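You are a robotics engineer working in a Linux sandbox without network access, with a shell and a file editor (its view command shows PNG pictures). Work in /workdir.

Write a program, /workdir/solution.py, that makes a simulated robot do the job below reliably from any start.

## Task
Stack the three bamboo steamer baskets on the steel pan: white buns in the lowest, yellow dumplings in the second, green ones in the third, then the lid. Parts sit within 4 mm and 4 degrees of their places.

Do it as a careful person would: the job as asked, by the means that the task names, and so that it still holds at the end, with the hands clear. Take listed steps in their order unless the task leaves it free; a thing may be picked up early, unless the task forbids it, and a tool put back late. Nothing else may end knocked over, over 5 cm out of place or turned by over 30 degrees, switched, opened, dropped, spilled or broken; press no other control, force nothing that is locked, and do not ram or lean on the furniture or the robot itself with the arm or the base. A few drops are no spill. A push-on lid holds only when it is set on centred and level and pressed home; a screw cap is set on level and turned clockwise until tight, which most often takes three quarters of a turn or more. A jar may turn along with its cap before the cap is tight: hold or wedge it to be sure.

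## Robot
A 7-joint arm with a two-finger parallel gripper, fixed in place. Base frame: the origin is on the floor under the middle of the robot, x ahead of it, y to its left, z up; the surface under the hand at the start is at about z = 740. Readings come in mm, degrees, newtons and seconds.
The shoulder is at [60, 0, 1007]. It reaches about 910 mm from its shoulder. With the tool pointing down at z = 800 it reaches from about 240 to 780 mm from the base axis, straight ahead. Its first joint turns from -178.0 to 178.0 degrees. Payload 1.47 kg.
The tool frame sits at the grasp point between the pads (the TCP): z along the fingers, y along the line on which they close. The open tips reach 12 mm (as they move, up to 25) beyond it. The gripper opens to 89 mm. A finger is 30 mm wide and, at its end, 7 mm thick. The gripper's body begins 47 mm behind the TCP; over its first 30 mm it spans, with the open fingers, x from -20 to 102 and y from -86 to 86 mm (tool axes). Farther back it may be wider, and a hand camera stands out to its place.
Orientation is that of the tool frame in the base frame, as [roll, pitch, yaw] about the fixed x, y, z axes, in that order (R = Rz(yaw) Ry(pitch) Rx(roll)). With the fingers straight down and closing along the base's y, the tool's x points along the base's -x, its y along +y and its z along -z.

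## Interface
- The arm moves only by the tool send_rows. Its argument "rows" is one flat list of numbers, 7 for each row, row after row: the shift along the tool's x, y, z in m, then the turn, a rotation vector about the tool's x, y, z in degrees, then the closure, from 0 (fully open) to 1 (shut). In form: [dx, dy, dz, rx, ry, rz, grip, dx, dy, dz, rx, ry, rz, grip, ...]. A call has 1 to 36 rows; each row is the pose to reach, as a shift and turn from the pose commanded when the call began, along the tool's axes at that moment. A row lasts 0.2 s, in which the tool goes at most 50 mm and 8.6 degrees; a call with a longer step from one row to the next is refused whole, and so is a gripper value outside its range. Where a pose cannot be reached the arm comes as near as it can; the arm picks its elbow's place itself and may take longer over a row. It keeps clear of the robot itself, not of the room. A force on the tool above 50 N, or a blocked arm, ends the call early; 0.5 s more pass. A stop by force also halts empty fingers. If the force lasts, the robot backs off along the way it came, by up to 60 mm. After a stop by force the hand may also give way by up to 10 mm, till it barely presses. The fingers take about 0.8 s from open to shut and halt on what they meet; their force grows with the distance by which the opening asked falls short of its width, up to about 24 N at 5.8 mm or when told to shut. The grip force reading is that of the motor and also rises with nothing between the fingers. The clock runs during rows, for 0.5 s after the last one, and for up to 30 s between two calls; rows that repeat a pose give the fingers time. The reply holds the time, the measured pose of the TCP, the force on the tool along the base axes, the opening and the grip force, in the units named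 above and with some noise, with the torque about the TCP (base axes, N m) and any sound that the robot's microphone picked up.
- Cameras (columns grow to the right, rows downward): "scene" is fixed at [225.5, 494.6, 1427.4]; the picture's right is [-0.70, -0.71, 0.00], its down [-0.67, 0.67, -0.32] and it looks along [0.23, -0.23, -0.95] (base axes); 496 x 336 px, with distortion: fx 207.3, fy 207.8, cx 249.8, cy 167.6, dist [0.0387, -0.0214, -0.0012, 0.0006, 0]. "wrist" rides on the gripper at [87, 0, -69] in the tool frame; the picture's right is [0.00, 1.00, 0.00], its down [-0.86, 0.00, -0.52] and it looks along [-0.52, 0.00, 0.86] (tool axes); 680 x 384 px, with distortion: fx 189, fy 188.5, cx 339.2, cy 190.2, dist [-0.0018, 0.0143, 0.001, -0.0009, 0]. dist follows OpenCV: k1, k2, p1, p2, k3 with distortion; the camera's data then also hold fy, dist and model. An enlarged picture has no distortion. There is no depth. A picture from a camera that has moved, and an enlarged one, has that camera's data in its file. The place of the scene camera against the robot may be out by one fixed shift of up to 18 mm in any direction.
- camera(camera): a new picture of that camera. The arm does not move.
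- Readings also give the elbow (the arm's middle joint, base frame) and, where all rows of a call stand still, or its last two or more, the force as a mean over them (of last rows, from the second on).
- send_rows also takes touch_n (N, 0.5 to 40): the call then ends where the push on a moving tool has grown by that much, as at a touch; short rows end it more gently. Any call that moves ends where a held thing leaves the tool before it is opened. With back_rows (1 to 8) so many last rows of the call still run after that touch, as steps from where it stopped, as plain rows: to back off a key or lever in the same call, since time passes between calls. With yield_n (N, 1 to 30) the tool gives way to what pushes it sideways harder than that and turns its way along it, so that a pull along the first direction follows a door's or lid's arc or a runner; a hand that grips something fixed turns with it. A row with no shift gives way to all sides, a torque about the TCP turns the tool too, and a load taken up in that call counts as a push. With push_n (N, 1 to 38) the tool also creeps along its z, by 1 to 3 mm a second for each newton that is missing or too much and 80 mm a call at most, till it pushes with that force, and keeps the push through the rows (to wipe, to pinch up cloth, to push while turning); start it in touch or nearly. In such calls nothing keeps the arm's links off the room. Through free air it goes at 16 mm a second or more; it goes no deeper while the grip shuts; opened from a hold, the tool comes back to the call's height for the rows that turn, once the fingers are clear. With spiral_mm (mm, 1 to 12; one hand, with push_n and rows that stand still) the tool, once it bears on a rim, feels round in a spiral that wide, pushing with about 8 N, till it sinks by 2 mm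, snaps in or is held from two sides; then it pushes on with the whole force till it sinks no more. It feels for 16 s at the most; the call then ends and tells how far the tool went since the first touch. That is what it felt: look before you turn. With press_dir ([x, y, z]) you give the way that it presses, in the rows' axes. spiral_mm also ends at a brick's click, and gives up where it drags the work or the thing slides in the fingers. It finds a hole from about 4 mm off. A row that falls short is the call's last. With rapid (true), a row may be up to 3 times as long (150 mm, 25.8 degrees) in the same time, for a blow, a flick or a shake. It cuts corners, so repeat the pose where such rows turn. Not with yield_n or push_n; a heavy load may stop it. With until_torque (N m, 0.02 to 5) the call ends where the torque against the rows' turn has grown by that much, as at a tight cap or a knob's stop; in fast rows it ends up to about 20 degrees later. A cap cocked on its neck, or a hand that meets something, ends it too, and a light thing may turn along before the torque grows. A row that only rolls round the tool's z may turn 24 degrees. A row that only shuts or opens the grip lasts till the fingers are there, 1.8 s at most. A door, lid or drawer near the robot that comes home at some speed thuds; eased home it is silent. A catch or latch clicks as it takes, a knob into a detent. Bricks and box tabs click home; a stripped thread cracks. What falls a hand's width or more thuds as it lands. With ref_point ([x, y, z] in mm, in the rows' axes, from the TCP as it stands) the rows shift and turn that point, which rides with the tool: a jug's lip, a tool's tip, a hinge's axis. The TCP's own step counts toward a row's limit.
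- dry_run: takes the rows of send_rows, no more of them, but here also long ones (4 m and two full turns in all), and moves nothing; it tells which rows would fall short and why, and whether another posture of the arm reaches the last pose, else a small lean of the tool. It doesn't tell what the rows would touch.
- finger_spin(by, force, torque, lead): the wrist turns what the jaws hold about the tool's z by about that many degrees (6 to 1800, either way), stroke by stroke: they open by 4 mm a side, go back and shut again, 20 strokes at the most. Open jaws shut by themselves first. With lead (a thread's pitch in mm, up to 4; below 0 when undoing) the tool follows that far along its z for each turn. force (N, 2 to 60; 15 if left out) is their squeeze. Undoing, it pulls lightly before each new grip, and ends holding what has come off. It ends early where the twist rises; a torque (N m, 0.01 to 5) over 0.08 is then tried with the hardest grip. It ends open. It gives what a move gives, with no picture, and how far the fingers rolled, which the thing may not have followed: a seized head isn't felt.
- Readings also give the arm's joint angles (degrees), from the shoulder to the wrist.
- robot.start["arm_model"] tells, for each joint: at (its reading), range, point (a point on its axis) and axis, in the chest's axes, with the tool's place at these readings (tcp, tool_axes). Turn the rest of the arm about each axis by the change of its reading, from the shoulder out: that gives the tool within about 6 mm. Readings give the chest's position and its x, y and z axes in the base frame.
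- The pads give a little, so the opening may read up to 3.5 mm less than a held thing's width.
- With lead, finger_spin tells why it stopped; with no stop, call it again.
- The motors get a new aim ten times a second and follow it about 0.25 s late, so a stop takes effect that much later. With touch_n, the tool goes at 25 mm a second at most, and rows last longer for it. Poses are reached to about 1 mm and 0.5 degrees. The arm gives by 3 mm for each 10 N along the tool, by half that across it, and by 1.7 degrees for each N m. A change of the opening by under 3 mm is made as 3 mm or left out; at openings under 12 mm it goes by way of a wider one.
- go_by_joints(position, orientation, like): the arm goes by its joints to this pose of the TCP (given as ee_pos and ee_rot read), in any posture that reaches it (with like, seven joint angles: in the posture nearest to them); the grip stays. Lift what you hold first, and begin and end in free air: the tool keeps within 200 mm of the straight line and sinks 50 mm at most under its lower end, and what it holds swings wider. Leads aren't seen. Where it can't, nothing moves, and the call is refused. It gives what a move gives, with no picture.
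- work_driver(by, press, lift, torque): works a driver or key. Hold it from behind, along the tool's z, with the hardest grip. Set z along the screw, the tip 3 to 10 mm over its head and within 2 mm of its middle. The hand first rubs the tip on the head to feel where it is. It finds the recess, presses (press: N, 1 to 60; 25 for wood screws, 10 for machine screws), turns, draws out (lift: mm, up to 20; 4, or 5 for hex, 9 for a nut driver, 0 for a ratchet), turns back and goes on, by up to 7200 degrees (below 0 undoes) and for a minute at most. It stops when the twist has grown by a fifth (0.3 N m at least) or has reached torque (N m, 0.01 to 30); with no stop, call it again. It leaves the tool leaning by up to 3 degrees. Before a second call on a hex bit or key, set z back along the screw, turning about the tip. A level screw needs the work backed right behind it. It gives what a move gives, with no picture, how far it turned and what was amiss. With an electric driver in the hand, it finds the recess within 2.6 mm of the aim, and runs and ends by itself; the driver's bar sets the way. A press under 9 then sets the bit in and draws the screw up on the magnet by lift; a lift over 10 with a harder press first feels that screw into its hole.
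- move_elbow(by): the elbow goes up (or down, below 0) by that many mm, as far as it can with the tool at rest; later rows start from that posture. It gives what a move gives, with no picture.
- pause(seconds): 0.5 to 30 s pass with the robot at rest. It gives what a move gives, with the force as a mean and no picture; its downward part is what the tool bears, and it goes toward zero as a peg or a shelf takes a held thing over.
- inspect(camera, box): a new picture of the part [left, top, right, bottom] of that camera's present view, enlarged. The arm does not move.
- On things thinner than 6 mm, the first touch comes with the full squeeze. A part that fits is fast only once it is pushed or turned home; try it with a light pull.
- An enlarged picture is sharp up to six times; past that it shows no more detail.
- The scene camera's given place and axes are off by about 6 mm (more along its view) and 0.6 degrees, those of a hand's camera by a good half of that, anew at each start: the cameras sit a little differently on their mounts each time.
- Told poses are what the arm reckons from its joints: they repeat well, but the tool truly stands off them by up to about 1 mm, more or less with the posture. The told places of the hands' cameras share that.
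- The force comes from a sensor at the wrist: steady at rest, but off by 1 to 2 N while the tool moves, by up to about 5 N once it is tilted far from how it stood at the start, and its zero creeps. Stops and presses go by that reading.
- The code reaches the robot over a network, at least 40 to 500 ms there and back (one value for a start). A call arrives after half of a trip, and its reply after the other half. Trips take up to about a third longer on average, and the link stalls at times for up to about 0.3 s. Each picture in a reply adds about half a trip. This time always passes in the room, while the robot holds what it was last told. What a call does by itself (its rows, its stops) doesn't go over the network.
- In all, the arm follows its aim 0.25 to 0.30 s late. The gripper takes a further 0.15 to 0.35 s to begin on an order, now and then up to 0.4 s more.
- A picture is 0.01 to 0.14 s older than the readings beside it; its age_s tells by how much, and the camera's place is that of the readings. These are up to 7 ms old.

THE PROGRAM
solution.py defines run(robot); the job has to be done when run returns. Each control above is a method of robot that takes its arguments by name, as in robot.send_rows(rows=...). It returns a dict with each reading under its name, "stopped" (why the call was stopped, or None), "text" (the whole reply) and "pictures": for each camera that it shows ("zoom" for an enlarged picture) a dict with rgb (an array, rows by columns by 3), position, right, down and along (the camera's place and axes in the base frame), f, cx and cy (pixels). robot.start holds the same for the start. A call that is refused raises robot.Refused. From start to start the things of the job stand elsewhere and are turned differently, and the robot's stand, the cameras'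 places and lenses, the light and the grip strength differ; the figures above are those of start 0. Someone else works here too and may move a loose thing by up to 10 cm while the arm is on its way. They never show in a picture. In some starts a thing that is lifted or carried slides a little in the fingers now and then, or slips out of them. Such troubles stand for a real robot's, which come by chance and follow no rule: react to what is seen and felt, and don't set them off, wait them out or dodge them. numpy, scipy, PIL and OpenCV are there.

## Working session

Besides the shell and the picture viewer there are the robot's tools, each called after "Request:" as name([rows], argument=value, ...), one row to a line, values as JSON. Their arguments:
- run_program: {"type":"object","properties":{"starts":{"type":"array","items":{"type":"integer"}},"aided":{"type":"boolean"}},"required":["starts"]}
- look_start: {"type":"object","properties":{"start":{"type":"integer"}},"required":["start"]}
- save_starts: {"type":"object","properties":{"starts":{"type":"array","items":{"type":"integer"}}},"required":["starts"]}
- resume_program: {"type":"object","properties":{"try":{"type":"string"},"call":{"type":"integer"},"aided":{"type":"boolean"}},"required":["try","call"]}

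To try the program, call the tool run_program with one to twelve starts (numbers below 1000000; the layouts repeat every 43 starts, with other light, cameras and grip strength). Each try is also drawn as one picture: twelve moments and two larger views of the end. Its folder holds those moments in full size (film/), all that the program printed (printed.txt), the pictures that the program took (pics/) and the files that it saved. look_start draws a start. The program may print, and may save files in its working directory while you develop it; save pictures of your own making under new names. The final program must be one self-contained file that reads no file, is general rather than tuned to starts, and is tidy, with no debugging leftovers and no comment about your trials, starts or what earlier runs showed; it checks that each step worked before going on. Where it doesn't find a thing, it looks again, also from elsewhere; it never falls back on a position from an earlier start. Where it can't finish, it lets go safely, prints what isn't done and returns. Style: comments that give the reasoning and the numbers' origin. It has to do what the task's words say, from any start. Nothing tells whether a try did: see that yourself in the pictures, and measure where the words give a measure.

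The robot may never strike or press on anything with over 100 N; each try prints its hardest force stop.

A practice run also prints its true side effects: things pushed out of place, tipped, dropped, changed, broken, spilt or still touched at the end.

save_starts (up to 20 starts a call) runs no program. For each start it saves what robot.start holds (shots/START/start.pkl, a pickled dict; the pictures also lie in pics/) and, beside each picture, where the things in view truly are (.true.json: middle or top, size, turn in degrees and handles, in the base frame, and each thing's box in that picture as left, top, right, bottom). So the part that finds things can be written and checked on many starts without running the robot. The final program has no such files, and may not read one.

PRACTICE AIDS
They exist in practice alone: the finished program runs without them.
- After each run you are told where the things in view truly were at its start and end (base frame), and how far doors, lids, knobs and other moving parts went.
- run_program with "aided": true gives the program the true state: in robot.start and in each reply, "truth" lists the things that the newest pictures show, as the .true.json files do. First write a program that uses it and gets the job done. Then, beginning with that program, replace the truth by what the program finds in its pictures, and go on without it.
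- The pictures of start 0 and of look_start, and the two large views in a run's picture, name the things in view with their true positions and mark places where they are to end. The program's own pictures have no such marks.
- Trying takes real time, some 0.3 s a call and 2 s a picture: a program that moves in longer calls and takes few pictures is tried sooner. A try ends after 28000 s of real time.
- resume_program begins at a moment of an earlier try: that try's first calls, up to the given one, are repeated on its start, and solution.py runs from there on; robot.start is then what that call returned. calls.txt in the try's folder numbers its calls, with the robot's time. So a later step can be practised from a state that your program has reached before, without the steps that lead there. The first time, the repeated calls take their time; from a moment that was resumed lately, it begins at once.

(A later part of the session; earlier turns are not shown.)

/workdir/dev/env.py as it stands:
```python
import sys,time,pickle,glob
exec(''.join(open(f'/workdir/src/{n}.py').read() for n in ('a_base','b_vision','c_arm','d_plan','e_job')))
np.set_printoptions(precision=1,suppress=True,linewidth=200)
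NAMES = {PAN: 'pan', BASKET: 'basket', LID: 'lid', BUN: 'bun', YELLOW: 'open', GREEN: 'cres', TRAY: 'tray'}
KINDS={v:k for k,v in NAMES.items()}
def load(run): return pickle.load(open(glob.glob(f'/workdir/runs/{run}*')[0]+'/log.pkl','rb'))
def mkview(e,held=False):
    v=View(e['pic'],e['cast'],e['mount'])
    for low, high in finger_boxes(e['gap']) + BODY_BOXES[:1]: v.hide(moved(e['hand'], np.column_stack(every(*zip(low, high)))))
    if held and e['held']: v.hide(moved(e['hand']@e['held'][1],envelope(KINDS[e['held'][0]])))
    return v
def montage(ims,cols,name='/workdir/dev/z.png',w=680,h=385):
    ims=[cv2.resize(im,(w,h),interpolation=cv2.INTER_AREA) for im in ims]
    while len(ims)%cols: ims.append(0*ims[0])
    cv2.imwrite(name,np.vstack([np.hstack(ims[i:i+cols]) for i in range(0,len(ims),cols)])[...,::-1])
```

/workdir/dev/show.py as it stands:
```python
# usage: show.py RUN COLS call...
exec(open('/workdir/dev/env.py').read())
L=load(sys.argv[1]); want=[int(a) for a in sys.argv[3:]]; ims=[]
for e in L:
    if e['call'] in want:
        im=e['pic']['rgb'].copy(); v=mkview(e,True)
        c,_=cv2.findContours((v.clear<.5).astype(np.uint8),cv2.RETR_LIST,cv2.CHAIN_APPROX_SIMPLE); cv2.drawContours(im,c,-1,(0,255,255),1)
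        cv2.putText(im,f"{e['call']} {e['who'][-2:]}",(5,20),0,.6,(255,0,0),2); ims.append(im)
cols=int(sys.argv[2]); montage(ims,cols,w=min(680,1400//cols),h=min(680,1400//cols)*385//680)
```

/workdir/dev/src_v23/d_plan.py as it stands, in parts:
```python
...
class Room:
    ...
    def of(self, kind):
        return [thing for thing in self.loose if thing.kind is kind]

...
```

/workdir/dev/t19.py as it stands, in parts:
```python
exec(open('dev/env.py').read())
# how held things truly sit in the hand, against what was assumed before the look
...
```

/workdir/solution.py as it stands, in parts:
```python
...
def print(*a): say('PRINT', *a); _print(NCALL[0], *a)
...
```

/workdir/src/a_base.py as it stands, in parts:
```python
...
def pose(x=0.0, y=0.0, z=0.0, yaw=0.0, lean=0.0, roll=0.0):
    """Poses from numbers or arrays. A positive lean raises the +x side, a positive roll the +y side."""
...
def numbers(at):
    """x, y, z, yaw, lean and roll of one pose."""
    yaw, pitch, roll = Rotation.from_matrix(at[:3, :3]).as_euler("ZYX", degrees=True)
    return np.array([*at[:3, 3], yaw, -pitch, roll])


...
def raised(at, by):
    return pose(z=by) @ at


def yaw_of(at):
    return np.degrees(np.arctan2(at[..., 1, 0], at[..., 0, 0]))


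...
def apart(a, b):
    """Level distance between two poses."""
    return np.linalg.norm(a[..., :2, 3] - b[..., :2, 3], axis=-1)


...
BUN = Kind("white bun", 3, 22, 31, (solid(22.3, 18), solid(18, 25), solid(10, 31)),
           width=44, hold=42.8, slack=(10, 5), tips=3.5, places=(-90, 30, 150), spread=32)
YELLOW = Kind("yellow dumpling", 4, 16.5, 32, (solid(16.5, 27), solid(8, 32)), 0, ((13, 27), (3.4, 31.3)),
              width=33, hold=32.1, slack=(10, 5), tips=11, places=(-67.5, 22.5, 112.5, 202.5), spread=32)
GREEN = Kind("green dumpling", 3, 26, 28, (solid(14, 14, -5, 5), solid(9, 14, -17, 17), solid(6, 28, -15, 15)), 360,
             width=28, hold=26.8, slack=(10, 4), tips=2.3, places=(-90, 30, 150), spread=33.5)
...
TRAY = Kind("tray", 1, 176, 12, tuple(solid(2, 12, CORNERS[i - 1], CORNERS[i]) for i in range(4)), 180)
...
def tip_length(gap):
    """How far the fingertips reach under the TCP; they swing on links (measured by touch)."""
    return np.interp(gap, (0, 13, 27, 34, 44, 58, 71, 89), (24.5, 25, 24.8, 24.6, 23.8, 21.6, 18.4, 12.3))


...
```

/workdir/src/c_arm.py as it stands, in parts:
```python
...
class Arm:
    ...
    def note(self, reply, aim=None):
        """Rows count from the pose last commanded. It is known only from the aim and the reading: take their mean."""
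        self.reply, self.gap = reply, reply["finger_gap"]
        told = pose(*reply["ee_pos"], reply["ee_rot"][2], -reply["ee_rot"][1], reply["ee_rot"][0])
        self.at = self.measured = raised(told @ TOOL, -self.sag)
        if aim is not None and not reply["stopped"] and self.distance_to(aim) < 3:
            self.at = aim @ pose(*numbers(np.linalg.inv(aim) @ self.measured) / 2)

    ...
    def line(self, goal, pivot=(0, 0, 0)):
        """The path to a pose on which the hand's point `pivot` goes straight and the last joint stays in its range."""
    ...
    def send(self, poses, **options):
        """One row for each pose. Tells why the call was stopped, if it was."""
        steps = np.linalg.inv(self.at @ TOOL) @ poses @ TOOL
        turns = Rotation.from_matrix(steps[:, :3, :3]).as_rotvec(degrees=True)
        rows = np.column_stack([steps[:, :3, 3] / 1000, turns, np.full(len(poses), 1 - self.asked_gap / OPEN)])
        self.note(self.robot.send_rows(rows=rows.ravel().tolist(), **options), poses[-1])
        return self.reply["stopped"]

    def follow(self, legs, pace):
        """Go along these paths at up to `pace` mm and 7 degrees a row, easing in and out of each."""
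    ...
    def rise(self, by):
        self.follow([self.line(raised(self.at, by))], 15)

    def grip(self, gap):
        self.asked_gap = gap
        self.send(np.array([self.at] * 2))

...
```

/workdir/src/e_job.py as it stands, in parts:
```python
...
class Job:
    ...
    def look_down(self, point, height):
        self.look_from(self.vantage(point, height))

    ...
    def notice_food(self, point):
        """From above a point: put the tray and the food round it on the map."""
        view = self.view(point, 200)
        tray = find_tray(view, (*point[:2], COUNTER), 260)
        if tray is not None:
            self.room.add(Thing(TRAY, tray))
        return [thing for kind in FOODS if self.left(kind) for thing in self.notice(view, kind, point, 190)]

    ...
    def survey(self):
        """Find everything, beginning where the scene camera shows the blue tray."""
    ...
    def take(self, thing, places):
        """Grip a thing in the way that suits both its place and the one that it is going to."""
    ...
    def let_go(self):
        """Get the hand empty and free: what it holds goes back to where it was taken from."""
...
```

```bash
cd /workdir && ls runs/039_start4 runs/039_start4/film | head -30; head -c 600 runs/039_start4/calls.txt; grep -rl -i -E "broken|dent" runs --include=*.txt --include=*.json | head -20
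```

```text
runs/039_start4:
calls.txt
film
film.png
log.pkl
pics
printed.txt
solution.py
trace.txt

runs/039_start4/film:
00_0s.png
01_38s.png
02_65s.png
03_110s.png
04_142s.png
05_200s.png
06_253s.png
07_360s.png
08_450s.png
09_629s.png
10_736s.png
11_827s.png
1 4.6 s send_rows
2 5.1 s camera
3 6.2 s inspect
4 7.3 s inspect
5 8.4 s inspect
6 12.2 s send_rows
7 12.7 s camera
8 14.2 s inspect
9 15.3 s inspect
10 18.4 s send_rows
11 18.9 s camera
12 20.2 s inspect
13 21.4 s inspect
14 22.1 s inspect
15 25.0 s send_rows
16 25.6 s camera
17 27.3 s inspect
18 30.9 s send_rows
19 38.3 s send_rows
20 41.0 s send_rows
21 46.7 s send_rows
22 47.3 s inspect
23 52.8 s send_rows
24 53.3 s inspect
25 58.8 s send_rows
26 59.3 s inspect
27 64.8 s send_rows
28 65.3 s inspect
29 69.2 s send_rows
30 69.7 s inspect
31 74.0 s send_rows
32 74.4 s camera
33 78.3 s send_ro
```

```bash
cd /workdir && grep -l finger_spin dev/*.py; ls -lt dev/e1*.py | head; cat dev/e15.py | head -40; for r in runs/024_start{4,9} runs/034_start{4,9} runs/035_start4 runs/036_start9; do grep -h "^white" $r/trace.txt | cut -c1-260; done
```

```text
-rw-r--r-- 1 agent agent 3380 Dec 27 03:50 dev/e14.py
-rw-r--r-- 1 agent agent  860 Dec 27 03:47 dev/e15.py
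-rw-r--r-- 1 agent agent 1765 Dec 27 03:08 dev/e13.py
-rw-r--r-- 1 agent agent 1614 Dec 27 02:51 dev/e12.py
-rw-r--r-- 1 agent agent 1742 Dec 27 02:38 dev/e11.py
-rw-r--r-- 1 agent agent 2244 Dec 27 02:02 dev/e10.py
-rw-r--r-- 1 agent agent 1017 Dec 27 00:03 dev/e1.py

def run(robot):
    job=Job(robot); arm=job.arm; out=[]
    def R(*rs,**k):
        t0=arm.reply['time_s']; r=robot.send_rows(rows=[float(x) for dz,rz,g in rs for x in (0,0,dz/1000,0,0,rz,1-g/OPEN)],**k); arm.note(r); arm.asked_gap=rs[-1][2]
        return '%.1fs:%s%.1f'%(r['time_s']-t0,'!'*bool(r['stopped']),r['finger_gap'])
    h=24.4
    for d in (1.2,2.2):
      for mode in ('turn','shift','tiny'):
        for n in (1,2,3,4,5):
            line=[]
            for i in range(5):
                R((0,0,37))
                gs=[h]*n+[h+d]*(8-n)
                rows=[((0,.7*(-1)**k,g) if mode=='turn' else (1.0*(-1)**k,0,g) if mode=='shift' else (0,.1*(-1)**k,g)) for k,g in enumerate(gs)]
                rows[-1]=(0,0,h+d)
                line.append(R(*rows))
            out.append(f'd {d} {mode} n {n}: '+' '.join(line))
    print('\n'.join(out))
white bun (38.4, 9) events 2 of 6: 39.2/2.2>39.2/2.1 39.6/1.8>39.6/1.3 39.2/2.4>39.2/2.5 *2.9s 39.6/5.1>!42.1/1.0 39.2/1.8>39.2/1.5 *2.9s !38.5/0.6>39.2/0.7
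white bun (37.4, 9) events 1 of 12: *3.8s !42.8/2.1>!40.7/7.2 38.9/3.0>38.9/2.7 38.9/2.5>38.9/2.8 38.9/3.1>38.9/2.4 38.9/2.6>38.9/2.6 38.9/3.0>38.9/2.7 38.9/3.0>38.9/3.1 38.9/2.7>38.9/1.8 38.9/2.8>38.9/2.9 38.9/3.4>38.9/3.2 38.9/2.9>38.9/2.2 38.9/2.8>38.9/2.4
white bun (36.4, 9) events 2 of 6: 38.2/3.2>38.2/3.2 38.2/3.4>38.2/4.0 *2.1s 38.5/2.7>38.5/3.3 38.2/3.6>38.2/4.2 38.2/3.2>38.2/3.5 *1.9s 38.5/3.0>38.5/3.5
white bun (38.4, 9) events 2 of 4: 39.3/2.2>39.3/2.3 *2.4s !39.6/0.1>38.4/0.4 38.8/0.7>38.8/0.5 *2.4s !38.4/1.0>38.4/0.7
white bun (37.4, 9) events 2 of 6: 38.4/3.2>38.4/2.2 38.4/2.5>38.4/2.2 38.1/2.1>38.1/2.3 *2.5s !38.1/0.9>38.4/1.1 37.6/1.5>37.6/1.3 *2.2s !38.1/1.1>38.1/0.7
white bun (36.4, 9) events 2 of 5: 36.4/5.6>36.4/5.3 36.0/5.9>36.4/6.2 *1.5s 36.0/19.0>!37.2/1.4 36.4/1.9>36.4/2.3 *2.4s !38.1/0.4>37.6/1.2
white bun (38.4, 9, 1, 1.2) events 2 of 2: *2.8s,!40.3/2.0>40.3/1.0 *2.5s,47.9/0.9>40.0/0.8
white bun (37.4, 9, 1, 1.4) events 0 of 14: 1.8s,39.2/2.6>39.2/2.5 1.8s,39.2/3.0>39.2/2.5 1.8s,39.2/2.6>39.2/3.1 2.0s,39.2/2.7>39.2/2.4 2.1s,38.9/2.9>39.2/2.3 2.0s,39.2/3.2>39.2/2.7 1.9s,38.9/2.2>38.9/3.3 2.0s,38.9/2.7>38.9/2.8 1.8s,39.2/3.0>39.2/2.5 2.1s,38.9
white bun (38.4, 9, 2) events 2 of 6: 3.2s,39.6/1.3>39.6/1.7 3.3s,39.6/2.3>39.6/1.8 3.2s,39.2/1.9>39.2/2.0 *3.5s,!39.6/2.3>38.9/1.6 3.3s,38.9/1.0>39.2/1.3 *3.8s,!40.0/0.9>!48.2/0.0
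white bun (40.4, 9, 3, 43.4) events 2 of 3: *1.1s,39.3/15.2>!40.5/0.5 1.6s,40.5/0.8>40.5/0.6 *1.7s,42.8/0.6>!41.1/0.6
white bun (39.4, 9, 3, 43.4) events 2 of 2: *2.2s,!40.0/0.7>40.0/1.1 *2.1s,!40.5/0.7>40.5/1.1
white bun (39.4, 9, 4, 43.4) events 2 of 6: 1.5s,40.5/2.2>40.5/1.5 1.5s,40.0/1.8>40.0/2.1 *2.2s,!40.8/1.4>40.5/0.6 1.5s,39.6/1.9>39.3/2.0 1.8s,39.3/2.2>39.3/1.9 *2.2s,!40.5/1.0>40.5/0.9
```

```bash
cd /workdir && cat > dev/e16.py <<'E'

def run(robot):
    job=Job(robot); arm=job.arm; out=[]
    np.set_printoptions(precision=1, suppress=True, linewidth=200)
    job.survey(); job.putting_costs=lambda k,p,w,t=None:(None,np.zeros((1,len(w))))
    job.look_down(job.room.of(TRAY)[0].at[:3,3],320); job.notice_food(job.room.of(TRAY)[0].at[:3,3])
    class Stop(Exception): pass
    def stop(g): raise Stop()
    arm.pinch=stop
    for thing,kw in zip(list(job.room.of(BUN)),(dict(by=-12,force=2,lead=-0.1),dict(by=-90,force=2,lead=-2),dict(by=-6,force=3,lead=-4))):
        job.tried=[]
        try: job.take(thing,BUN.places)
        except Again as e: out.append(f'{e}'); job.let_go(); continue
        except Stop: pass
        base=arm.at
        for k in range(3):
            t0=arm.reply['time_s']; r=robot.finger_spin(**kw); arm.note(r)
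            out.append(f"{kw} {r['time_s']-t0:.1f}s gap {r['finger_gap']} F {r['grasp_force']} d {numbers(np.linalg.inv(base)@arm.at)} | "+(r['text'].replace('\n',' | ')[:330] if k==0 else str(r['stopped'])))
            r=robot.pause(seconds=1); out.append(f"   then gap {r['finger_gap']} F {r['grasp_force']}")
            arm.grip(54); arm.follow([arm.line(base)],10)
        arm.grip(42); arm.grip(42); out.append(f'   check 42: {arm.gap} {arm.reply["grasp_force"]}')
        arm.grip(54); arm.rise(45)
    print('\n'.join(out))
E
cat src/a_base.py src/b_vision.py src/c_arm.py src/d_plan.py src/e_job.py dev/e16.py > solution.py
```

```text
(no output)
```

Request:
run_program(starts=[4], aided=true)

```text
start 4: the program ran to its end; ended at 276 s after 98 calls; force stops 0; side effects: ds bun0 broken; ds bun1 broken; ds bun2 broken; picture: runs/040_start4/film.png
truly, at the start (base frame, mm): steel steamer pan middle [454.0, 489.0, 767.0], turned -7.0 degrees; bamboo basket middle [442.0, 237.0, 768.0], turned -41.0 degrees; pork bun middle [294.0, 728.0, 759.0], turned -63.0 degrees; pork bun middle [368.0, 629.0, 759.0], turned -51.0 degrees; pork bun middle [296.0, 653.0, 759.0], turned -39.0 degrees; bamboo basket middle [596.0, 357.0, 768.0], turned -23.0 degrees; open dumpling middle [229.0, 681.0, 760.0], turned -63.0 degrees; open dumpling middle [303.0, 581.0, 760.0], turned -51.0 degrees; open dumpling middle [176.0, 643.0, 760.0], turned -39.0 degrees; open dumpling middle [237.0, 609.0, 760.0], turned -27.0 degrees; bamboo basket middle [689.0, 177.0, 768.0], turned 64.0 degrees; crescent dumpling middle [238.0, 541.0, 758.0], turned -63.0 degrees; crescent dumpling middle [132.0, 587.0, 758.0], turned -51.0 degrees; crescent dumpling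 middle [180.0, 516.0, 758.0], turned -39.0 degrees; woven steamer lid middle [310.0, 367.0, 766.0], turned 139.0 degrees; blue dim sum tray middle [246.0, 616.0, 746.0], turned -53.0 degrees
truly, at the end (base frame, mm): steel steamer pan middle [454.0, 489.0, 767.0], turned -7.0 degrees; bamboo basket middle [442.0, 237.0, 768.0], turned -41.0 degrees; pork bun middle [295.0, 729.0, 759.0], turned -50.0 degrees; pork bun middle [369.0, 630.0, 759.0], turned -163.0 degrees; pork bun middle [298.0, 652.0, 759.0], turned -18.0 degrees; bamboo basket middle [596.0, 357.0, 768.0], turned -23.0 degrees; open dumpling middle [229.0, 681.0, 760.0], turned -63.0 degrees; open dumpling middle [176.0, 643.0, 760.0], turned -39.0 degrees; open dumpling middle [237.0, 609.0, 760.0], turned -27.0 degrees; bamboo basket middle [689.0, 177.0, 768.0], turned 64.0 degrees; crescent dumpling middle [132.0, 587.0, 758.0], turned -51.0 degrees; crescent dumpling middle [180.0, 516.0, 758.0], turned -39.0 degrees; woven steamer lid middle [310.0, 367.0, 766.0], turned 139.0 degrees; blue dim sum tray middle [246.0, 616.0, 746.0], turned -53.0 degrees; red gift box right inner wall middle [25.0, 732.0, 741.0], turned to 0.0 degrees (shut 90.0, open 0.0); red gift box right lid wing middle [88.0, 909.0, 741.0], turned to 0.0 degrees (shut 90.0, open 0.0)
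truly, parts that move: red gift box right inner wall turns from 90 (shut) to 0 (open) degrees: 0 at the start, 0 to 0 on the way, 0 at the end; red gift box right lid wing turns from 90 (shut) to 0 (open) degrees: 0 at the start, 0 to 0 on the way, 0 at the end
{'by': -12, 'force': 2, 'lead': -0.1} 6.0s gap 33.8 F 0.0 d [ 0.1  0.2  1.9 12.1  0.1 -0.1] | time_s: 104.1 | ee_pos: [296.8, 649.7, 774.3] | ee_rot: [178.9, -5.0, 102.1] | force: [0.1, -0.3, 0.1] | mean force: [-0.03, -0.26, 0.21] | wrist_torque: [0.04, 0.0, 0.0] | finger_gap: 33.8 | grasp_force: 0.0 | joint angles: [66.7, 53.7, 4.3, 69.9, -2.1, 51.7, -31.7] | elbow: [162.0, 247.0, 1138.0] | chest position: [-0.0, -0.2,
   then gap 33.8 F 0.0
{'by': -12, 'force': 2, 'lead': -0.1} 6.0s gap 24.5 F 0.0 d [-0.4 -0.   0.3 12.2 -0.  -0.1] | None
   then gap 24.5 F 0.0
{'by': -12, 'force': 2, 'lead': -0.1} 6.0s gap 24.1 F 0.2 d [ 0.5 -0.2  0.  12.  -0.1  0.2] | None
   then gap 24.1 F 0.1
   check 42: 42.1 0.1
{'by': -90, 'force': 2, 'lead': -2} 8.5s gap 33.8 F 0.1 d [ 0.5  1.   2.8 89.8  0.2 -0. ] | time_s: 166.7 | ee_pos: [362.1, 631.4, 776.9] | ee_rot: [165.0, -0.1, 75.0] | force: [0.1, -0.5, 0.0] | mean force: [0.06, -0.68, 0.9] | wrist_torque: [0.06, 0.02, 0.02] | finger_gap: 33.8 | grasp_force: 0.1 | joint angles: [68.3, 58.9, 0.7, 60.0, -17.8, 60.6, 2.4] | elbow: [162.0, 259.0, 1113.9] | chest position: [-0.0, -0.2, 1
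   then gap 33.8 F 0.0
{'by': -90, 'force': 2, 'lead': -2} 8.9s gap 31.0 F 0.1 d [ 1.1 -0.5  2.6 89.8 -0.1  0.2] | None
   then gap 31.0 F 0.1
{'by': -90, 'force': 2, 'lead': -2} 8.3s gap 24.8 F 0.1 d [ 0.7  1.   2.1 90.1  0.   0.1] | None
   then gap 24.8 F 0.4
   check 42: 42.1 0.0
{'by': -6, 'force': 3, 'lead': -4} 5.4s gap 38.2 F 0.0 d [0.5 0.3 0.8 5.9 0.2 0.1] | time_s: 238.5 | ee_pos: [294.1, 718.2, 775.9] | ee_rot: [177.3, -25.0, 96.7] | force: [0.0, -0.2, -0.1] | mean force: [0.05, -0.31, 0.49] | wrist_torque: [0.03, 0.0, 0.0] | finger_gap: 38.2 | grasp_force: 0.0 | joint angles: [54.7, 58.9, 22.9, 72.6, -17.5, 28.5, -19.2] | elbow: [203.1, 237.0, 1117.0] | chest position: [-0.0, -0.
   then gap 38.2 F 0.1
{'by': -6, 'force': 3, 'lead': -4} 5.7s gap 24.8 F 0.1 d [-0.3  0.2  0.   6.   0.2 -0.1] | None
   then gap 24.8 F 0.0
{'by': -6, 'force': 3, 'lead': -4} 5.7s gap 24.5 F 0.0 d [ 0.1 -0.2 -0.   5.9 -0.2  0.1] | None
   then gap 24.5 F 0.0
   check 42: 42.5 0.0
```

```bash
cd /workdir && sed -n '/^6[0-9] /,/^14[0-9] /p' runs/039_start14/trace.txt | cut -c1-260 | head -42; tail -12 runs/039_start14/trace.txt | cut -c1-260
```

```text
60 fetch bun [385.6 680.  744.    0. ] err [-0.4  1.   0.5] yaw 0.0 tilt 0.0/0
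64   down short 0.5  [0.1, -0.1, 0.0] [383.  669.5 775.2  75.1  20.1   0.2] tw 11 st 589 xy 0.5
78   pinch True asked 42.3 42.4 0.4
78 took bun [383.  669.5 775.4  74.6  20.1   0.2] tw 10 st 589 gap 42.4 F 0.4
80 PRINT white bun: it is not in the fingers; trying again
83 review bun top err [-0.2  0.6  0.5] yaw 0.0 tilt 0.0/0
85 fetch bun [461.5 581.4 744.    0. ] err [-0.5  1.4  0.5] yaw 0.0 tilt 0.0/0
89   down short 0.6  [0.0, -0.1, -0.4] [454.6 582.6 774.8 -14.9  14.9  -0.1] tw -71 st 610 xy 0.6
93   pinch True asked 42.8 43.2 0.1
93 took bun [454.6 582.6 774.9 -14.9  14.9  -0.1] tw -71 st 610 gap 43.2 F 0.1
96 hold 43.2 0.6 err [ 0.5 -0.6  1.3] yaw 0.0 tilt 0.2/0
97   offset [0.  0.3 0. ] raised [-0.1  0.4  0.3]
99   down short 0.0  [-0.5, 0.4, 0.1] [539.6 470.1 828.7 142.8  15.   -0.2] tw 98 st 611 xy 0.2
103 review bun top err [-0.2  0.7  0.5] yaw 0.0 tilt 0.0/0 
     miss bun 2.2 rad 2.2 tan -0.4 dz 0.0 turn 0.0 pan 0.0 err [-0.1  0.7  0.5] yaw 0.0 tilt 0.0/0
105 fetch bun [384.3 606.3 744.    0. ] err [0.3 1.3 0.5] yaw 0.0 tilt 0.0/0
109   down short 0.2  [0.1, -0.3, -0.4] [380.2 608.  772.7 165.2  -5.3   0.1] tw 103 st 607 xy 0.5
118   pinch True asked 42.6 43.2 0.2
118 took bun [380.1 608.  772.9 165.2  -5.3   0. ] tw 103 st 607 gap 43.2 F 0.2
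120 hold 43.2 0.6 err [ 0.3 -1.   3.4] yaw 0.0 tilt 0.1/4
121   offset [0.4 0.1 0. ] raised [0.4 0.3 0.5]
123   down short 1.8 touch [-0.2, -0.2, -0.5] [556.7 428.1 828.5  82.7  -4.9  -0. ] tw 42 st 600 xy 0.2
127 review bun top err [-0.2  0.5  0.5] yaw 0.0 tilt 0.0/0 
     miss bun 1.8 rad -1.7 tan -0.5 dz 0.0 turn 0.0 pan 0.0 err [-0.3  0.5  0.5] yaw 0.0 tilt 0.0/0 
     miss bun 2.2 rad 2.1 tan -0.4 dz 0.0 turn 0.0 pan 0.0 err [-0.   0.5  0.5] yaw 0.0 tilt 0.0/0
132 scan [158.  433.2 740. ] [('lid', 409, 333), ('basket', 736, 95), ('tray', 340, 567), ('open', 397, 533), ('open', 330, 560), ('open', 269, 594), ('open', 322, 631), ('basket', 575, 175), ('bun', 41, 358), ('cres', 274, 467), ('cres', 333, 493), ('cres', 2
137 scan [ 41.3 357.6 740. ] [('lid', 409, 333), ('basket', 736, 95), ('tray', 340, 567), ('open', 397, 533), ('open', 330, 560), ('open', 269, 594), ('open', 322, 631), ('basket', 575, 175), ('cres', 274, 467), ('cres', 333, 493), ('cres', 225, 537)]
140 scan [ 60.  349.9 740. ] [('lid', 409, 333), ('basket', 736, 95), ('tray', 340, 567), ('open', 397, 533), ('open', 330, 560), ('open', 269, 594), ('open', 322, 631), ('cres', 333, 493), ('cres', 225, 537), ('basket', 575, 175), ('cres', 275, 467)]
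214 PRINT white bun: the hand did not get there; trying again
215 TEXT time_s: 476.5 | ee_pos: [141.5, 73.5, 977.6] | ee_rot: [179.6, -13.9, -86.8] | force: [0.3, 0.2, -0.6] | wrist_torque: [-0.03, 0.06, -0.03] | finger_gap: 88.8 | grasp_force: 0.1 | joint angles: [60.5, -71.4, -0.4, 160.6, -7.7, 102.7, 146.4] | elbow: [
217 review bun top err [-0.2  0.8  0.5] yaw 0.0 tilt 0.0/0 
     miss bun 1.7 rad -1.7 tan -0.4 dz 0.0 turn 0.0 pan 0.0 err [-0.3  0.7  0.5] yaw 0.0 tilt 0.0/0 
     miss bun 2.2 rad 2.2 tan -0.4 dz 0.0 turn 0.0 pan 0.0 err [-0.   0.7  0.5] yaw 0.0 tilt 0.0/0
219 TEXT time_s: 489.8 | ee_pos: [140.1, 73.1, 977.4] | ee_rot: [-179.9, -14.1, -87.1] | force: [0.5, 0.3, -0.3] | wrist_torque: [-0.03, 0.09, -0.04] | finger_gap: 88.8 | grasp_force: 0.2 | joint angles: [60.4, -71.7, 0.3, 160.7, -7.5, 102.8, 146.7] | elbow: [
219 PRINT white bun: the hand did not get there; trying again
220 TEXT time_s: 491.1 | ee_pos: [140.2, 73.2, 981.6] | ee_rot: [-180.0, -14.1, -87.1] | force: [0.3, 0.0, -0.5] | wrist_torque: [0.01, 0.05, -0.03] | finger_gap: 88.8 | grasp_force: 0.0 | joint angles: [58.5, -71.4, 1.4, 160.0, -6.8, 103.0, 145.0] | elbow: [-
222 review bun top err [-0.5  0.5  0.5] yaw 0.0 tilt 0.0/0 
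     miss bun 1.8 rad -1.7 tan -0.4 dz 0.0 turn 0.0 pan 0.0 err [-0.7  0.5  0.5] yaw 0.0 tilt 0.0/0 
     miss bun 2.2 rad 2.1 tan -0.3 dz 0.0 turn 0.0 pan 0.0 err [-0.3  0.4  0.5] yaw 0.0 tilt 0.0/0
222 PRINT Stopped: the white bun does not get into its place. Not done: white bun, basket, yellow dumpling, basket, green dumpling, lid.
```

```bash
cd /workdir && python3 dev/show.py 039_start12 2 57 64 84 112
```

```text
(no output)
```

```bash
cd /workdir && python3 - <<'E'
exec(open('dev/env.py').read())
ims=[]
for run,calls in (('039_start12',(56,64,84,111)),('039_start14',(80,85,105,120))):
    for e in load(run):
        if e['call'] in calls:
            im=e['pic']['rgb'].copy(); cv2.putText(im,f"{run} {e['call']} {e['who'][-2:]}",(5,20),0,.6,(255,0,0),2); ims.append(im)
            if run[-2:]=='14' and e['call'] in (80,85): print(e['call'],[(t['centre'],t['tilt']) for t in e['truth'] if 'bun' in t['name']])
montage(ims,3,w=466,h=300); print(len(ims))
E
```

```text
80 [([415.0, 585.0, 765.0], 110), ([462.0, 580.0, 759.0], 0), ([384.0, 605.0, 759.0], 0)]
85 [([415.0, 585.0, 765.0], 110), ([462.0, 580.0, 759.0], 0), ([384.0, 605.0, 759.0], 0)]
6
```

View /workdir/dev/z.png

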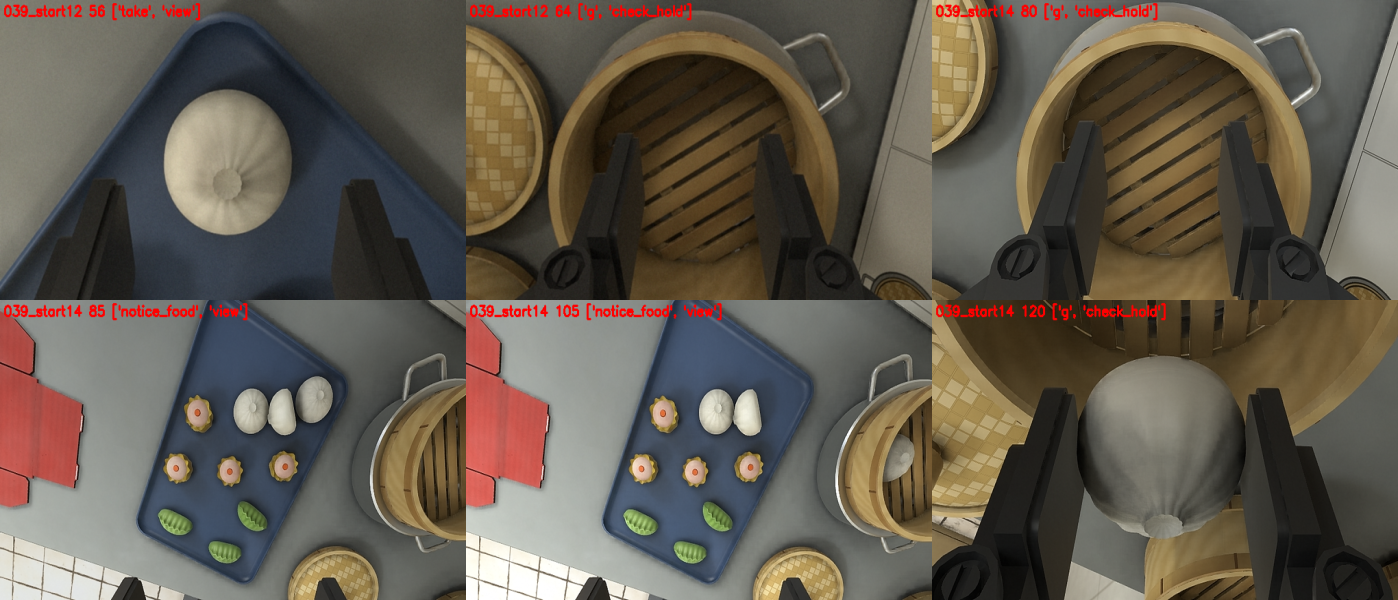

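```bash
cd /workdir && cat > dev/e17.py <<'E'

def run(robot):
    job=Job(robot); arm=job.arm; out=[]
    np.set_printoptions(precision=1, suppress=True, linewidth=200)
    job.survey(); job.putting_costs=lambda k,p,w,t=None:(None,np.zeros((1,len(w))))
    job.look_down(job.room.of(TRAY)[0].at[:3,3],320); job.notice_food(job.room.of(TRAY)[0].at[:3,3])
    class Stop(Exception): pass
    def stop(g): raise Stop()
    arm.pinch=stop
    global grips
    for kind,conds in CONDS.items():
      things=sorted(job.room.of(kind),key=lambda t:-apart(t.at,pose(*arm.shoulder)))
      for thing,(lean,shift,tips,holds) in zip(things,conds):
        job.tried=[]
        grips=lambda k:((pose(yaw=np.array([0,180])*(k is GREEN))@pose(shift,0,tips+14*abs(np.sin(np.radians(lean))),0,lean)@pose(z=tip_length(k.hold))),np.zeros(2))
        try: job.take(thing,kind.places)
        except (Again,Trouble) as e: out.append(f'{e}'); job.let_go(); continue
        except Stop: pass
        base=arm.at; wide=kind.width+9
        def near(): return np.array(min([t for t in robot.camera(camera='wrist')['truth'] if t['name'].split()[-1] in ('bun','dumpling')],key=lambda t:np.linalg.norm(np.array(t['centre'])[:2]-base[:2,3]))['centre'])
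        def weight():
            r=robot.pause(seconds=1.5); return r['mean force'][2]
        line=[]
        for hold in holds:
            F=[]; ev=False
            for i in range(6): arm.grip(hold); F.append(arm.reply['grasp_force']); ev|=bool(arm.reply['stopped']) or F[-1]>4
            g=arm.gap; w0=weight(); at=arm.at
            try:
                arm.send(np.array([raised(at,z) for z in (1,3,6,8,8)])); w1=weight(); u=near()
                arm.send(np.array([raised(at,z) for z in (30,8,30,8,8)])); v=near()
                arm.send(np.array([raised(at,z) for z in (6,4,2,1,1)]))
            except Again: pass
            arm.grip(wide); arm.follow([arm.line(base)],6); u0=near()
            line.append('%s%.1f g%.1f F%.2f w%.2f up %.0f>%.0f'%('*'*ev,hold,g,np.mean(F),w0-w1,(u-u0)[2],(v-u0)[2]))
        out.append(f'{kind.name} lean {lean} shift {shift} tips {tips}: '+' | '.join(line))
        arm.rise(45)
    print('\n'.join(out))
H=(43.8,43.3,42.8,42.3)
CONDS={BUN:((20,0,3.5,H),(20,7,2.3,H),(0,0,2.3,H)),YELLOW:((0,0,11,(33,32.5,32.1)),),GREEN:((0,0,2.3,(27.8,27.3,26.8)),)}
E
cat src/a_base.py src/b_vision.py src/c_arm.py src/d_plan.py src/e_job.py dev/e17.py > solution.py
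```

```text
(no output)
```

Request:
run_program(starts=[12,16], aided=true)

```text
start 12: the program ran to its end; ended at 555 s after 348 calls; force stops 0; side effects: none; picture: runs/041_start12/film.png
truly, at the start (base frame, mm): steel steamer pan middle [525.0, 419.0, 767.0], turned -7.0 degrees; bamboo basket middle [528.0, 175.0, 768.0], turned -45.0 degrees; pork bun middle [342.0, 617.0, 759.0], turned -66.0 degrees; pork bun middle [412.0, 515.0, 759.0], turned -54.0 degrees; pork bun middle [342.0, 542.0, 759.0], turned -42.0 degrees; bamboo basket middle [663.0, 288.0, 768.0], turned -20.0 degrees; open dumpling middle [276.0, 572.0, 760.0], turned -66.0 degrees; open dumpling middle [346.0, 470.0, 760.0], turned -54.0 degrees; open dumpling middle [221.0, 537.0, 760.0], turned -42.0 degrees; open dumpling middle [280.0, 500.0, 760.0], turned -30.0 degrees; bamboo basket middle [707.0, 112.0, 768.0], turned 8.0 degrees; crescent dumpling middle [279.0, 433.0, 758.0], turned -66.0 degrees; crescent dumpling middle [175.0, 483.0, 758.0], turned -54.0 degrees; crescent dumpling middle [219.0, 410.0, 758.0], turned -42.0 degrees; woven steamer lid middle [412.0, 280.0, 766.0], turned 136.0 degrees; blue dim sum tray middle [290.0, 507.0, 746.0], turned -56.0 degrees
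truly, at the end (base frame, mm): steel steamer pan middle [525.0, 419.0, 767.0], turned -7.0 degrees; bamboo basket middle [528.0, 175.0, 768.0], turned -45.0 degrees; pork bun middle [343.0, 617.0, 759.0], turned -60.0 degrees; pork bun middle [409.0, 515.0, 759.0], turned -51.0 degrees; pork bun middle [343.0, 541.0, 759.0], turned -45.0 degrees; bamboo basket middle [663.0, 288.0, 768.0], turned -20.0 degrees; open dumpling middle [276.0, 572.0, 760.0], turned -72.0 degrees; open dumpling middle [346.0, 470.0, 760.0], turned -54.0 degrees; open dumpling middle [221.0, 537.0, 760.0], turned -42.0 degrees; open dumpling middle [280.0, 500.0, 760.0], turned -30.0 degrees; bamboo basket middle [707.0, 112.0, 768.0], turned 8.0 degrees; crescent dumpling middle [279.0, 433.0, 758.0], turned -66.0 degrees; crescent dumpling middle [176.0, 483.0, 758.0], turned -53.0 degrees; crescent dumpling middle [219.0, 410.0, 758.0], turned -42.0 degrees; woven steamer lid middle [412.0, 280.0, 766.0], turned 136.0 degrees; blue dim sum tray middle [290.0, 507.0, 746.0], turned -56.0 degrees
white bun lean 20 shift 0 tips 3.5: 43.8 g44.0 F0.07 w0.24 up 0>0 | 43.3 g43.1 F0.27 w0.49 up 0>0 | 42.8 g42.9 F0.13 w-0.10 up 0>0 | 42.3 g42.5 F0.68 w0.48 up 8>7
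white bun lean 20 shift 7 tips 2.3: 43.8 g44.4 F0.07 w0.13 up 0>0 | 43.3 g43.6 F0.20 w0.62 up 0>0 | 42.8 g42.9 F0.48 w0.67 up 8>9 | 42.3 g42.5 F0.72 w0.34 up 9>9
white bun lean 0 shift 0 tips 2.3: 43.8 g44.0 F0.07 w0.24 up 0>0 | 43.3 g43.1 F0.10 w0.31 up 0>0 | 42.8 g43.1 F0.05 w-0.04 up 0>0 | 42.3 g42.5 F0.70 w0.36 up 9>9
yellow dumpling lean 0 shift 0 tips 11: 33.0 g33.2 F0.03 w0.25 up 0>0 | 32.5 g32.3 F0.63 w0.11 up 8>9 | 32.1 g32.3 F0.05 w0.16 up 0>0
green dumpling lean 0 shift 0 tips 2.3: 27.8 g27.5 F0.37 w0.45 up 8>8 | 27.3 g27.5 F0.20 w0.37 up 8>8 | 26.8 g26.8 F0.40 w0.48 up 8>8

start 16: the program ran to its end; ended at 465 s after 287 calls; force stops 0; side effects: none; picture: runs/041_start16/film.png
truly, at the start (base frame, mm): steel steamer pan middle [525.0, 489.0, 767.0], turned -7.0 degrees; bamboo basket middle [523.0, 224.0, 768.0], turned -37.0 degrees; pork bun middle [293.0, 750.0, 759.0], turned -42.0 degrees; pork bun middle [399.0, 685.0, 759.0], turned -30.0 degrees; pork bun middle [323.0, 680.0, 759.0], turned -18.0 degrees; bamboo basket middle [678.0, 363.0, 768.0], turned -32.0 degrees; open dumpling middle [251.0, 681.0, 760.0], turned -42.0 degrees; open dumpling middle [357.0, 616.0, 760.0], turned -30.0 degrees; open dumpling middle [215.0, 627.0, 760.0], turned -18.0 degrees; open dumpling middle [285.0, 617.0, 760.0], turned -6.0 degrees; bamboo basket middle [755.0, 172.0, 768.0], turned 115.0 degrees; crescent dumpling middle [311.0, 555.0, 758.0], turned -42.0 degrees; crescent dumpling middle [195.0, 558.0, 758.0], turned -30.0 degrees; crescent dumpling middle [266.0, 510.0, 758.0], turned -18.0 degrees; woven steamer lid middle [382.0, 365.0, 766.0], turned 137.0 degrees; blue dim sum tray middle [291.0, 628.0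, 746.0], turned -32.0 degrees
truly, at the end (base frame, mm): steel steamer pan middle [525.0, 489.0, 767.0], turned -7.0 degrees; bamboo basket middle [523.0, 224.0, 768.0], turned -37.0 degrees; pork bun middle [293.0, 750.0, 759.0], turned -45.0 degrees; pork bun middle [395.0, 694.0, 759.0], turned -30.0 degrees; pork bun middle [323.0, 681.0, 759.0], turned -18.0 degrees; bamboo basket middle [678.0, 363.0, 768.0], turned -32.0 degrees; open dumpling middle [249.0, 678.0, 760.0], turned -43.0 degrees; open dumpling middle [357.0, 617.0, 760.0], turned -30.0 degrees; open dumpling middle [215.0, 627.0, 760.0], turned -18.0 degrees; open dumpling middle [284.0, 617.0, 760.0], turned -6.0 degrees; bamboo basket middle [755.0, 172.0, 768.0], turned 115.0 degrees; crescent dumpling middle [310.0, 555.0, 758.0], turned -40.0 degrees; crescent dumpling middle [195.0, 558.0, 758.0], turned -30.0 degrees; crescent dumpling middle [266.0, 510.0, 758.0], turned -18.0 degrees; woven steamer lid middle [382.0, 365.0, 766.0], turned 137.0 degrees; blue dim sum tray middle [291.0, 628.0, 746.0], turned -32.0 degrees
white bun lean 20 shift 0 tips 3.5: 43.8 g43.6 F0.05 w0.29 up 0>0 | 43.3 g43.6 F0.10 w0.03 up 0>0 | 42.8 g42.8 F0.43 w0.51 up 0>0 | 42.3 g42.0 F0.33 w0.57 up 7>6
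white bun lean 20 shift 7 tips 2.3: 43.8 g43.9 F0.08 w0.35 up 0>0 | 43.3 g43.2 F0.28 w0.06 up 0>0 | 42.8 g43.2 F0.03 w0.30 up 0>0 | 42.3 g42.4 F0.38 w0.33 up 3>0
there is no way to grip the white bun
yellow dumpling lean 0 shift 0 tips 11: 33.0 g33.1 F0.10 w-0.14 up 0>0 | 32.5 g32.4 F0.07 w0.05 up 0>0 | 32.1 g32.4 F0.02 w0.07 up 0>0
green dumpling lean 0 shift 0 tips 2.3: 27.8 g28.3 F0.10 w0.30 up 0>0 | 27.3 g27.6 F0.30 w0.43 up 8>8 | 26.8 g26.8 F0.48 w0.52 up 9>8
```

```bash
cd /workdir && cat > dev/e18.py <<'E'

def run(robot):
    job=Job(robot); arm=job.arm; out=[]; rng=np.random.default_rng(int(abs(robot.start['ee_pos'][0])*10)); DATA=[]
    np.set_printoptions(precision=1, suppress=True, linewidth=200)
    job.survey(); job.putting_costs=lambda k,p,w,t=None:(None,np.zeros((1,len(w))))
    job.look_down(job.room.of(TRAY)[0].at[:3,3],320); job.notice_food(job.room.of(TRAY)[0].at[:3,3])
    class Stop(Exception): pass
    def stop(g): raise Stop()
    arm.pinch=stop
    for kind,holds in CONDS.items():
      things=sorted(job.room.of(kind),key=lambda t:apart(t.at,pose(*arm.shoulder)))
      for thing,hold in zip(things,holds):
        job.tried=[]
        try: job.take(thing,kind.places)
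        except (Again,Trouble) as e: out.append(f'{e}'); job.let_go(); continue
        except Stop: pass
        base=arm.at; wide=kind.width+9; c=pose(*thing.at[:3,3])
        def near(): return min([t for t in robot.camera(camera='wrist')['truth'] if t['name'].split()[-1] in ('bun','dumpling')],key=lambda t:np.linalg.norm(np.array(t['centre'])[:2]-base[:2,3]))
        line=[]; y0=near()['yaw']
        for k,turn in enumerate(np.arange(-22,23,4)):
            arm.follow([arm.line(c@pose(yaw=turn)@np.linalg.inv(c)@base)],6)
            F=[]; ev=False; t0=arm.reply['time_s']
            for i in range(5):
                arm.grip(hold); F.append(arm.reply['grasp_force']); ev|=bool(arm.reply['stopped']) or F[-1]>4
                if i==0: t=arm.reply['time_s']-t0
            y1=near()['yaw']; h=yaw_of(arm.measured)
            line.append('%s%.0f>%.0f g%.1f F%.1f %.1fs'%('*'*ev,(y0-h)%90,(y1-h)%90,arm.gap,np.mean(F),t)); y0=y1
            arm.grip(wide)
            if ev: break
        out.append(f'{kind.name} {thing.at[:2,3]} {hold}: '+' | '.join(line))
        arm.rise(45)
    print('\n'.join(out))
CONDS={BUN:(43.2,42.2),YELLOW:(32.4,31.4)}
E
cat src/a_base.py src/b_vision.py src/c_arm.py src/d_plan.py src/e_job.py dev/e18.py > solution.py
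```

```text
(no output)
```

Request:
run_program(starts=[8,9], aided=true)

```text
start 8: the program ran to its end; ended at 296 s after 204 calls; force stops 0; side effects: none; picture: runs/042_start8/film.png
truly, at the start (base frame, mm): steel steamer pan middle [419.0, 383.0, 767.0], turned -7.0 degrees; bamboo basket middle [422.0, 139.0, 768.0], turned -45.0 degrees; pork bun middle [225.0, 597.0, 759.0], turned -53.0 degrees; pork bun middle [315.0, 512.0, 759.0], turned -41.0 degrees; pork bun middle [241.0, 523.0, 759.0], turned -29.0 degrees; bamboo basket middle [556.0, 252.0, 768.0], turned -20.0 degrees; open dumpling middle [170.0, 539.0, 760.0], turned -53.0 degrees; open dumpling middle [260.0, 454.0, 760.0], turned -41.0 degrees; open dumpling middle [124.0, 493.0, 760.0], turned -29.0 degrees; open dumpling middle [190.0, 469.0, 760.0], turned -17.0 degrees; bamboo basket middle [604.0, 82.0, 768.0], turned 3.0 degrees; crescent dumpling middle [203.0, 403.0, 758.0], turned -53.0 degrees; crescent dumpling middle [91.0, 430.0, 758.0], turned -41.0 degrees; crescent dumpling middle [150.0, 368.0, 758.0], turned -29.0 degrees; woven steamer lid middle [274.0, 264.0, 766.0], turned 126.0 degrees; blue dim sum tray middle [198.0, 478.0, 746.0], turned -43.0 degrees
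truly, at the end (base frame, mm): steel steamer pan middle [419.0, 383.0, 767.0], turned -7.0 degrees; bamboo basket middle [422.0, 139.0, 768.0], turned -45.0 degrees; pork bun middle [225.0, 597.0, 759.0], turned -53.0 degrees; pork bun middle [315.0, 512.0, 759.0], turned -41.0 degrees; pork bun middle [240.0, 524.0, 759.0], turned -29.0 degrees; bamboo basket middle [556.0, 252.0, 768.0], turned -20.0 degrees; open dumpling middle [170.0, 539.0, 760.0], turned -53.0 degrees; open dumpling middle [260.0, 454.0, 760.0], turned -41.0 degrees; open dumpling middle [124.0, 493.0, 760.0], turned -29.0 degrees; open dumpling middle [190.0, 469.0, 760.0], turned -17.0 degrees; bamboo basket middle [604.0, 82.0, 768.0], turned 3.0 degrees; crescent dumpling middle [203.0, 403.0, 758.0], turned -53.0 degrees; crescent dumpling middle [91.0, 430.0, 758.0], turned -41.0 degrees; crescent dumpling middle [150.0, 368.0, 758.0], turned -29.0 degrees; woven steamer lid middle [274.0, 264.0, 766.0], turned 126.0 degrees; blue dim sum tray middle [198.0, 478.0, 746.0], turned -43.0 degrees
it is no longer where it was
white bun [240.6 522.1] 42.2: 68>68 g42.3 F0.6 1.5s | 64>64 g42.3 F0.6 1.6s | *60>60 g42.3 F0.6 2.1s
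yellow dumpling [189.5 468.3] 32.4: 20>19 g32.5 F0.6 1.6s | 15>15 g32.5 F0.1 1.5s | 11>12 g32.5 F0.0 1.5s | 8>8 g32.8 F0.3 1.5s | 4>4 g32.8 F0.6 1.5s | 0>0 g32.8 F0.3 1.5s | 86>86 g32.8 F0.1 1.5s | 82>82 g32.8 F0.1 1.5s | 78>78 g31.9 F0.5 1.6s | 74>74 g32.5 F0.8 1.5s | 70>70 g32.8 F0.3 1.5s | 66>66 g32.8 F0.5 1.3s
yellow dumpling [259.8 452.5] 31.4: 56>55 g31.9 F0.9 1.5s | 51>51 g31.6 F0.8 1.5s | 47>48 g31.9 F1.0 1.6s | *44>44 g31.6 F0.5 2.0s

start 9: the program ran to its end; ended at 487 s after 364 calls; force stops 0; side effects: none; picture: runs/042_start9/film.png
truly, at the start (base frame, mm): steel steamer pan middle [419.0, 454.0, 767.0], turned -7.0 degrees; bamboo basket middle [425.0, 188.0, 768.0], turned -47.0 degrees; pork bun middle [243.0, 661.0, 759.0], turned -70.0 degrees; pork bun middle [305.0, 553.0, 759.0], turned -58.0 degrees; pork bun middle [237.0, 585.0, 759.0], turned -46.0 degrees; bamboo basket middle [563.0, 312.0, 768.0], turned -10.0 degrees; open dumpling middle [174.0, 621.0, 760.0], turned -70.0 degrees; open dumpling middle [236.0, 513.0, 760.0], turned -58.0 degrees; open dumpling middle [116.0, 590.0, 760.0], turned -46.0 degrees; open dumpling middle [173.0, 549.0, 760.0], turned -34.0 degrees; bamboo basket middle [644.0, 112.0, 768.0], turned 51.0 degrees; crescent dumpling middle [166.0, 481.0, 758.0], turned -70.0 degrees; crescent dumpling middle [66.0, 539.0, 758.0], turned -58.0 degrees; crescent dumpling middle [105.0, 463.0, 758.0], turned -46.0 degrees; woven steamer lid middle [289.0, 324.0, 766.0], turned 142.0 degrees; dim sum leaflet middle [598.0, 632.0, 873.0], turned -47.0 degrees
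truly, at the end (base frame, mm): steel steamer pan middle [419.0, 454.0, 767.0], turned -7.0 degrees; bamboo basket middle [425.0, 188.0, 768.0], turned -47.0 degrees; pork bun middle [243.0, 661.0, 759.0], turned -70.0 degrees; pork bun middle [305.0, 553.0, 759.0], turned -58.0 degrees; pork bun middle [236.0, 587.0, 759.0], turned -46.0 degrees; bamboo basket middle [563.0, 312.0, 768.0], turned -10.0 degrees; open dumpling middle [174.0, 621.0, 760.0], turned -70.0 degrees; open dumpling middle [235.0, 514.0, 760.0], turned -58.0 degrees; open dumpling middle [116.0, 590.0, 760.0], turned -46.0 degrees; open dumpling middle [172.0, 549.0, 760.0], turned -34.0 degrees; bamboo basket middle [644.0, 112.0, 768.0], turned 51.0 degrees; crescent dumpling middle [166.0, 481.0, 758.0], turned -70.0 degrees; crescent dumpling middle [66.0, 539.0, 758.0], turned -58.0 degrees; crescent dumpling middle [105.0, 463.0, 758.0], turned -46.0 degrees; woven steamer lid middle [289.0, 324.0, 766.0], turned 142.0 degrees; blue dim sum tray middle [183.0, 554.0, 746.0], turned -60.0 degrees
white bun [304.3 553.9] 43.2: 69>69 g43.2 F0.4 1.5s | 65>65 g43.2 F0.3 1.5s | 61>61 g43.2 F0.4 1.6s | 57>57 g43.5 F0.5 1.5s | 53>53 g43.5 F0.3 1.5s | 49>49 g43.5 F0.0 1.6s | 45>45 g43.5 F0.0 1.5s | 41>41 g43.5 F0.1 1.5s | 37>37 g44.0 F0.5 1.5s | 33>33 g42.8 F0.6 1.5s | 29>30 g43.2 F0.6 1.5s | 26>25 g43.2 F0.4 1.5s
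white bun [235.7 586.3] 42.2: 81>81 g42.3 F0.4 1.5s | 77>76 g42.3 F0.3 1.5s | 72>72 g42.8 F0.4 1.6s | 68>69 g40.8 F1.2 1.7s | *65>65 g42.0 F0.7 2.3s
yellow dumpling [234.3 514.1] 32.4: 54>54 g32.5 F1.0 1.5s | 50>50 g32.5 F0.0 1.5s | 46>46 g32.8 F0.7 1.6s | 42>42 g32.8 F0.5 1.6s | 38>38 g32.8 F0.4 1.5s | 34>34 g32.8 F0.1 1.5s | 30>30 g32.8 F0.0 1.5s | 26>26 g32.8 F0.0 1.5s | 22>22 g32.8 F0.1 1.3s | 18>18 g32.8 F0.0 1.3s | 14>14 g32.8 F0.2 1.5s | 10>10 g32.5 F0.4 1.6s
yellow dumpling [171.3 549.3] 31.4: 3>3 g31.6 F0.5 1.5s | 90>90 g31.6 F0.5 1.5s | 85>85 g30.4 F1.3 1.6s | 81>81 g31.6 F0.7 1.8s | 77>77 g31.6 F0.6 1.5s | 73>73 g32.0 F0.7 1.6s | 70>70 g31.3 F0.9 1.6s | 65>65 g31.6 F0.6 1.5s | *61>61 g31.6 F0.4 2.1s
```

```bash
cd /workdir && python3 - <<'E'
s=open('dev/e18.py').read()
s=s.replace("np.arange(-22,23,4)","rng.uniform(-8,8,8)*(kind is not GREEN)").replace("            if ev: break\n","").replace("range(5)","range(3)").replace("y1=near()['yaw']; ","y1=0; ").replace("y0=near()['yaw']","y0=0")
s=s.replace("'%s%.0f>%.0f g%.1f F%.1f %.1fs'%('*'*ev,(y0-h)%90,(y1-h)%90,arm.gap,np.mean(F),t)","'%s%.1f/%.1f'%('*'*(ev or t>2.05),arm.gap,np.mean(F))").replace("' | '.join","' '.join")
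s=s.replace("CONDS={BUN:(43.2,42.2),YELLOW:(32.4,31.4)}","CONDS={BUN:(42.1,41.6,41.1),YELLOW:(31.6,31.3,31.0,30.5),GREEN:(26.5,26.2,25.8)}")
s=s.replace("key=lambda t:apart(t.at,pose(*arm.shoulder)))","key=lambda t:rng.random())").replace("{thing.at[:2,3]}","{thing.at[:2,3].round()}")
s=s.replace("        except (Again,Trouble) as e: out.append(f'{e}'); job.let_go(); continue","        except (Again,Trouble) as e: out.append(f'{e}'); job.let_go(); continue")
open('dev/e19.py','w').write(s)
E
cat src/a_base.py src/b_vision.py src/c_arm.py src/d_plan.py src/e_job.py dev/e19.py > solution.py
```

```text
(no output)
```

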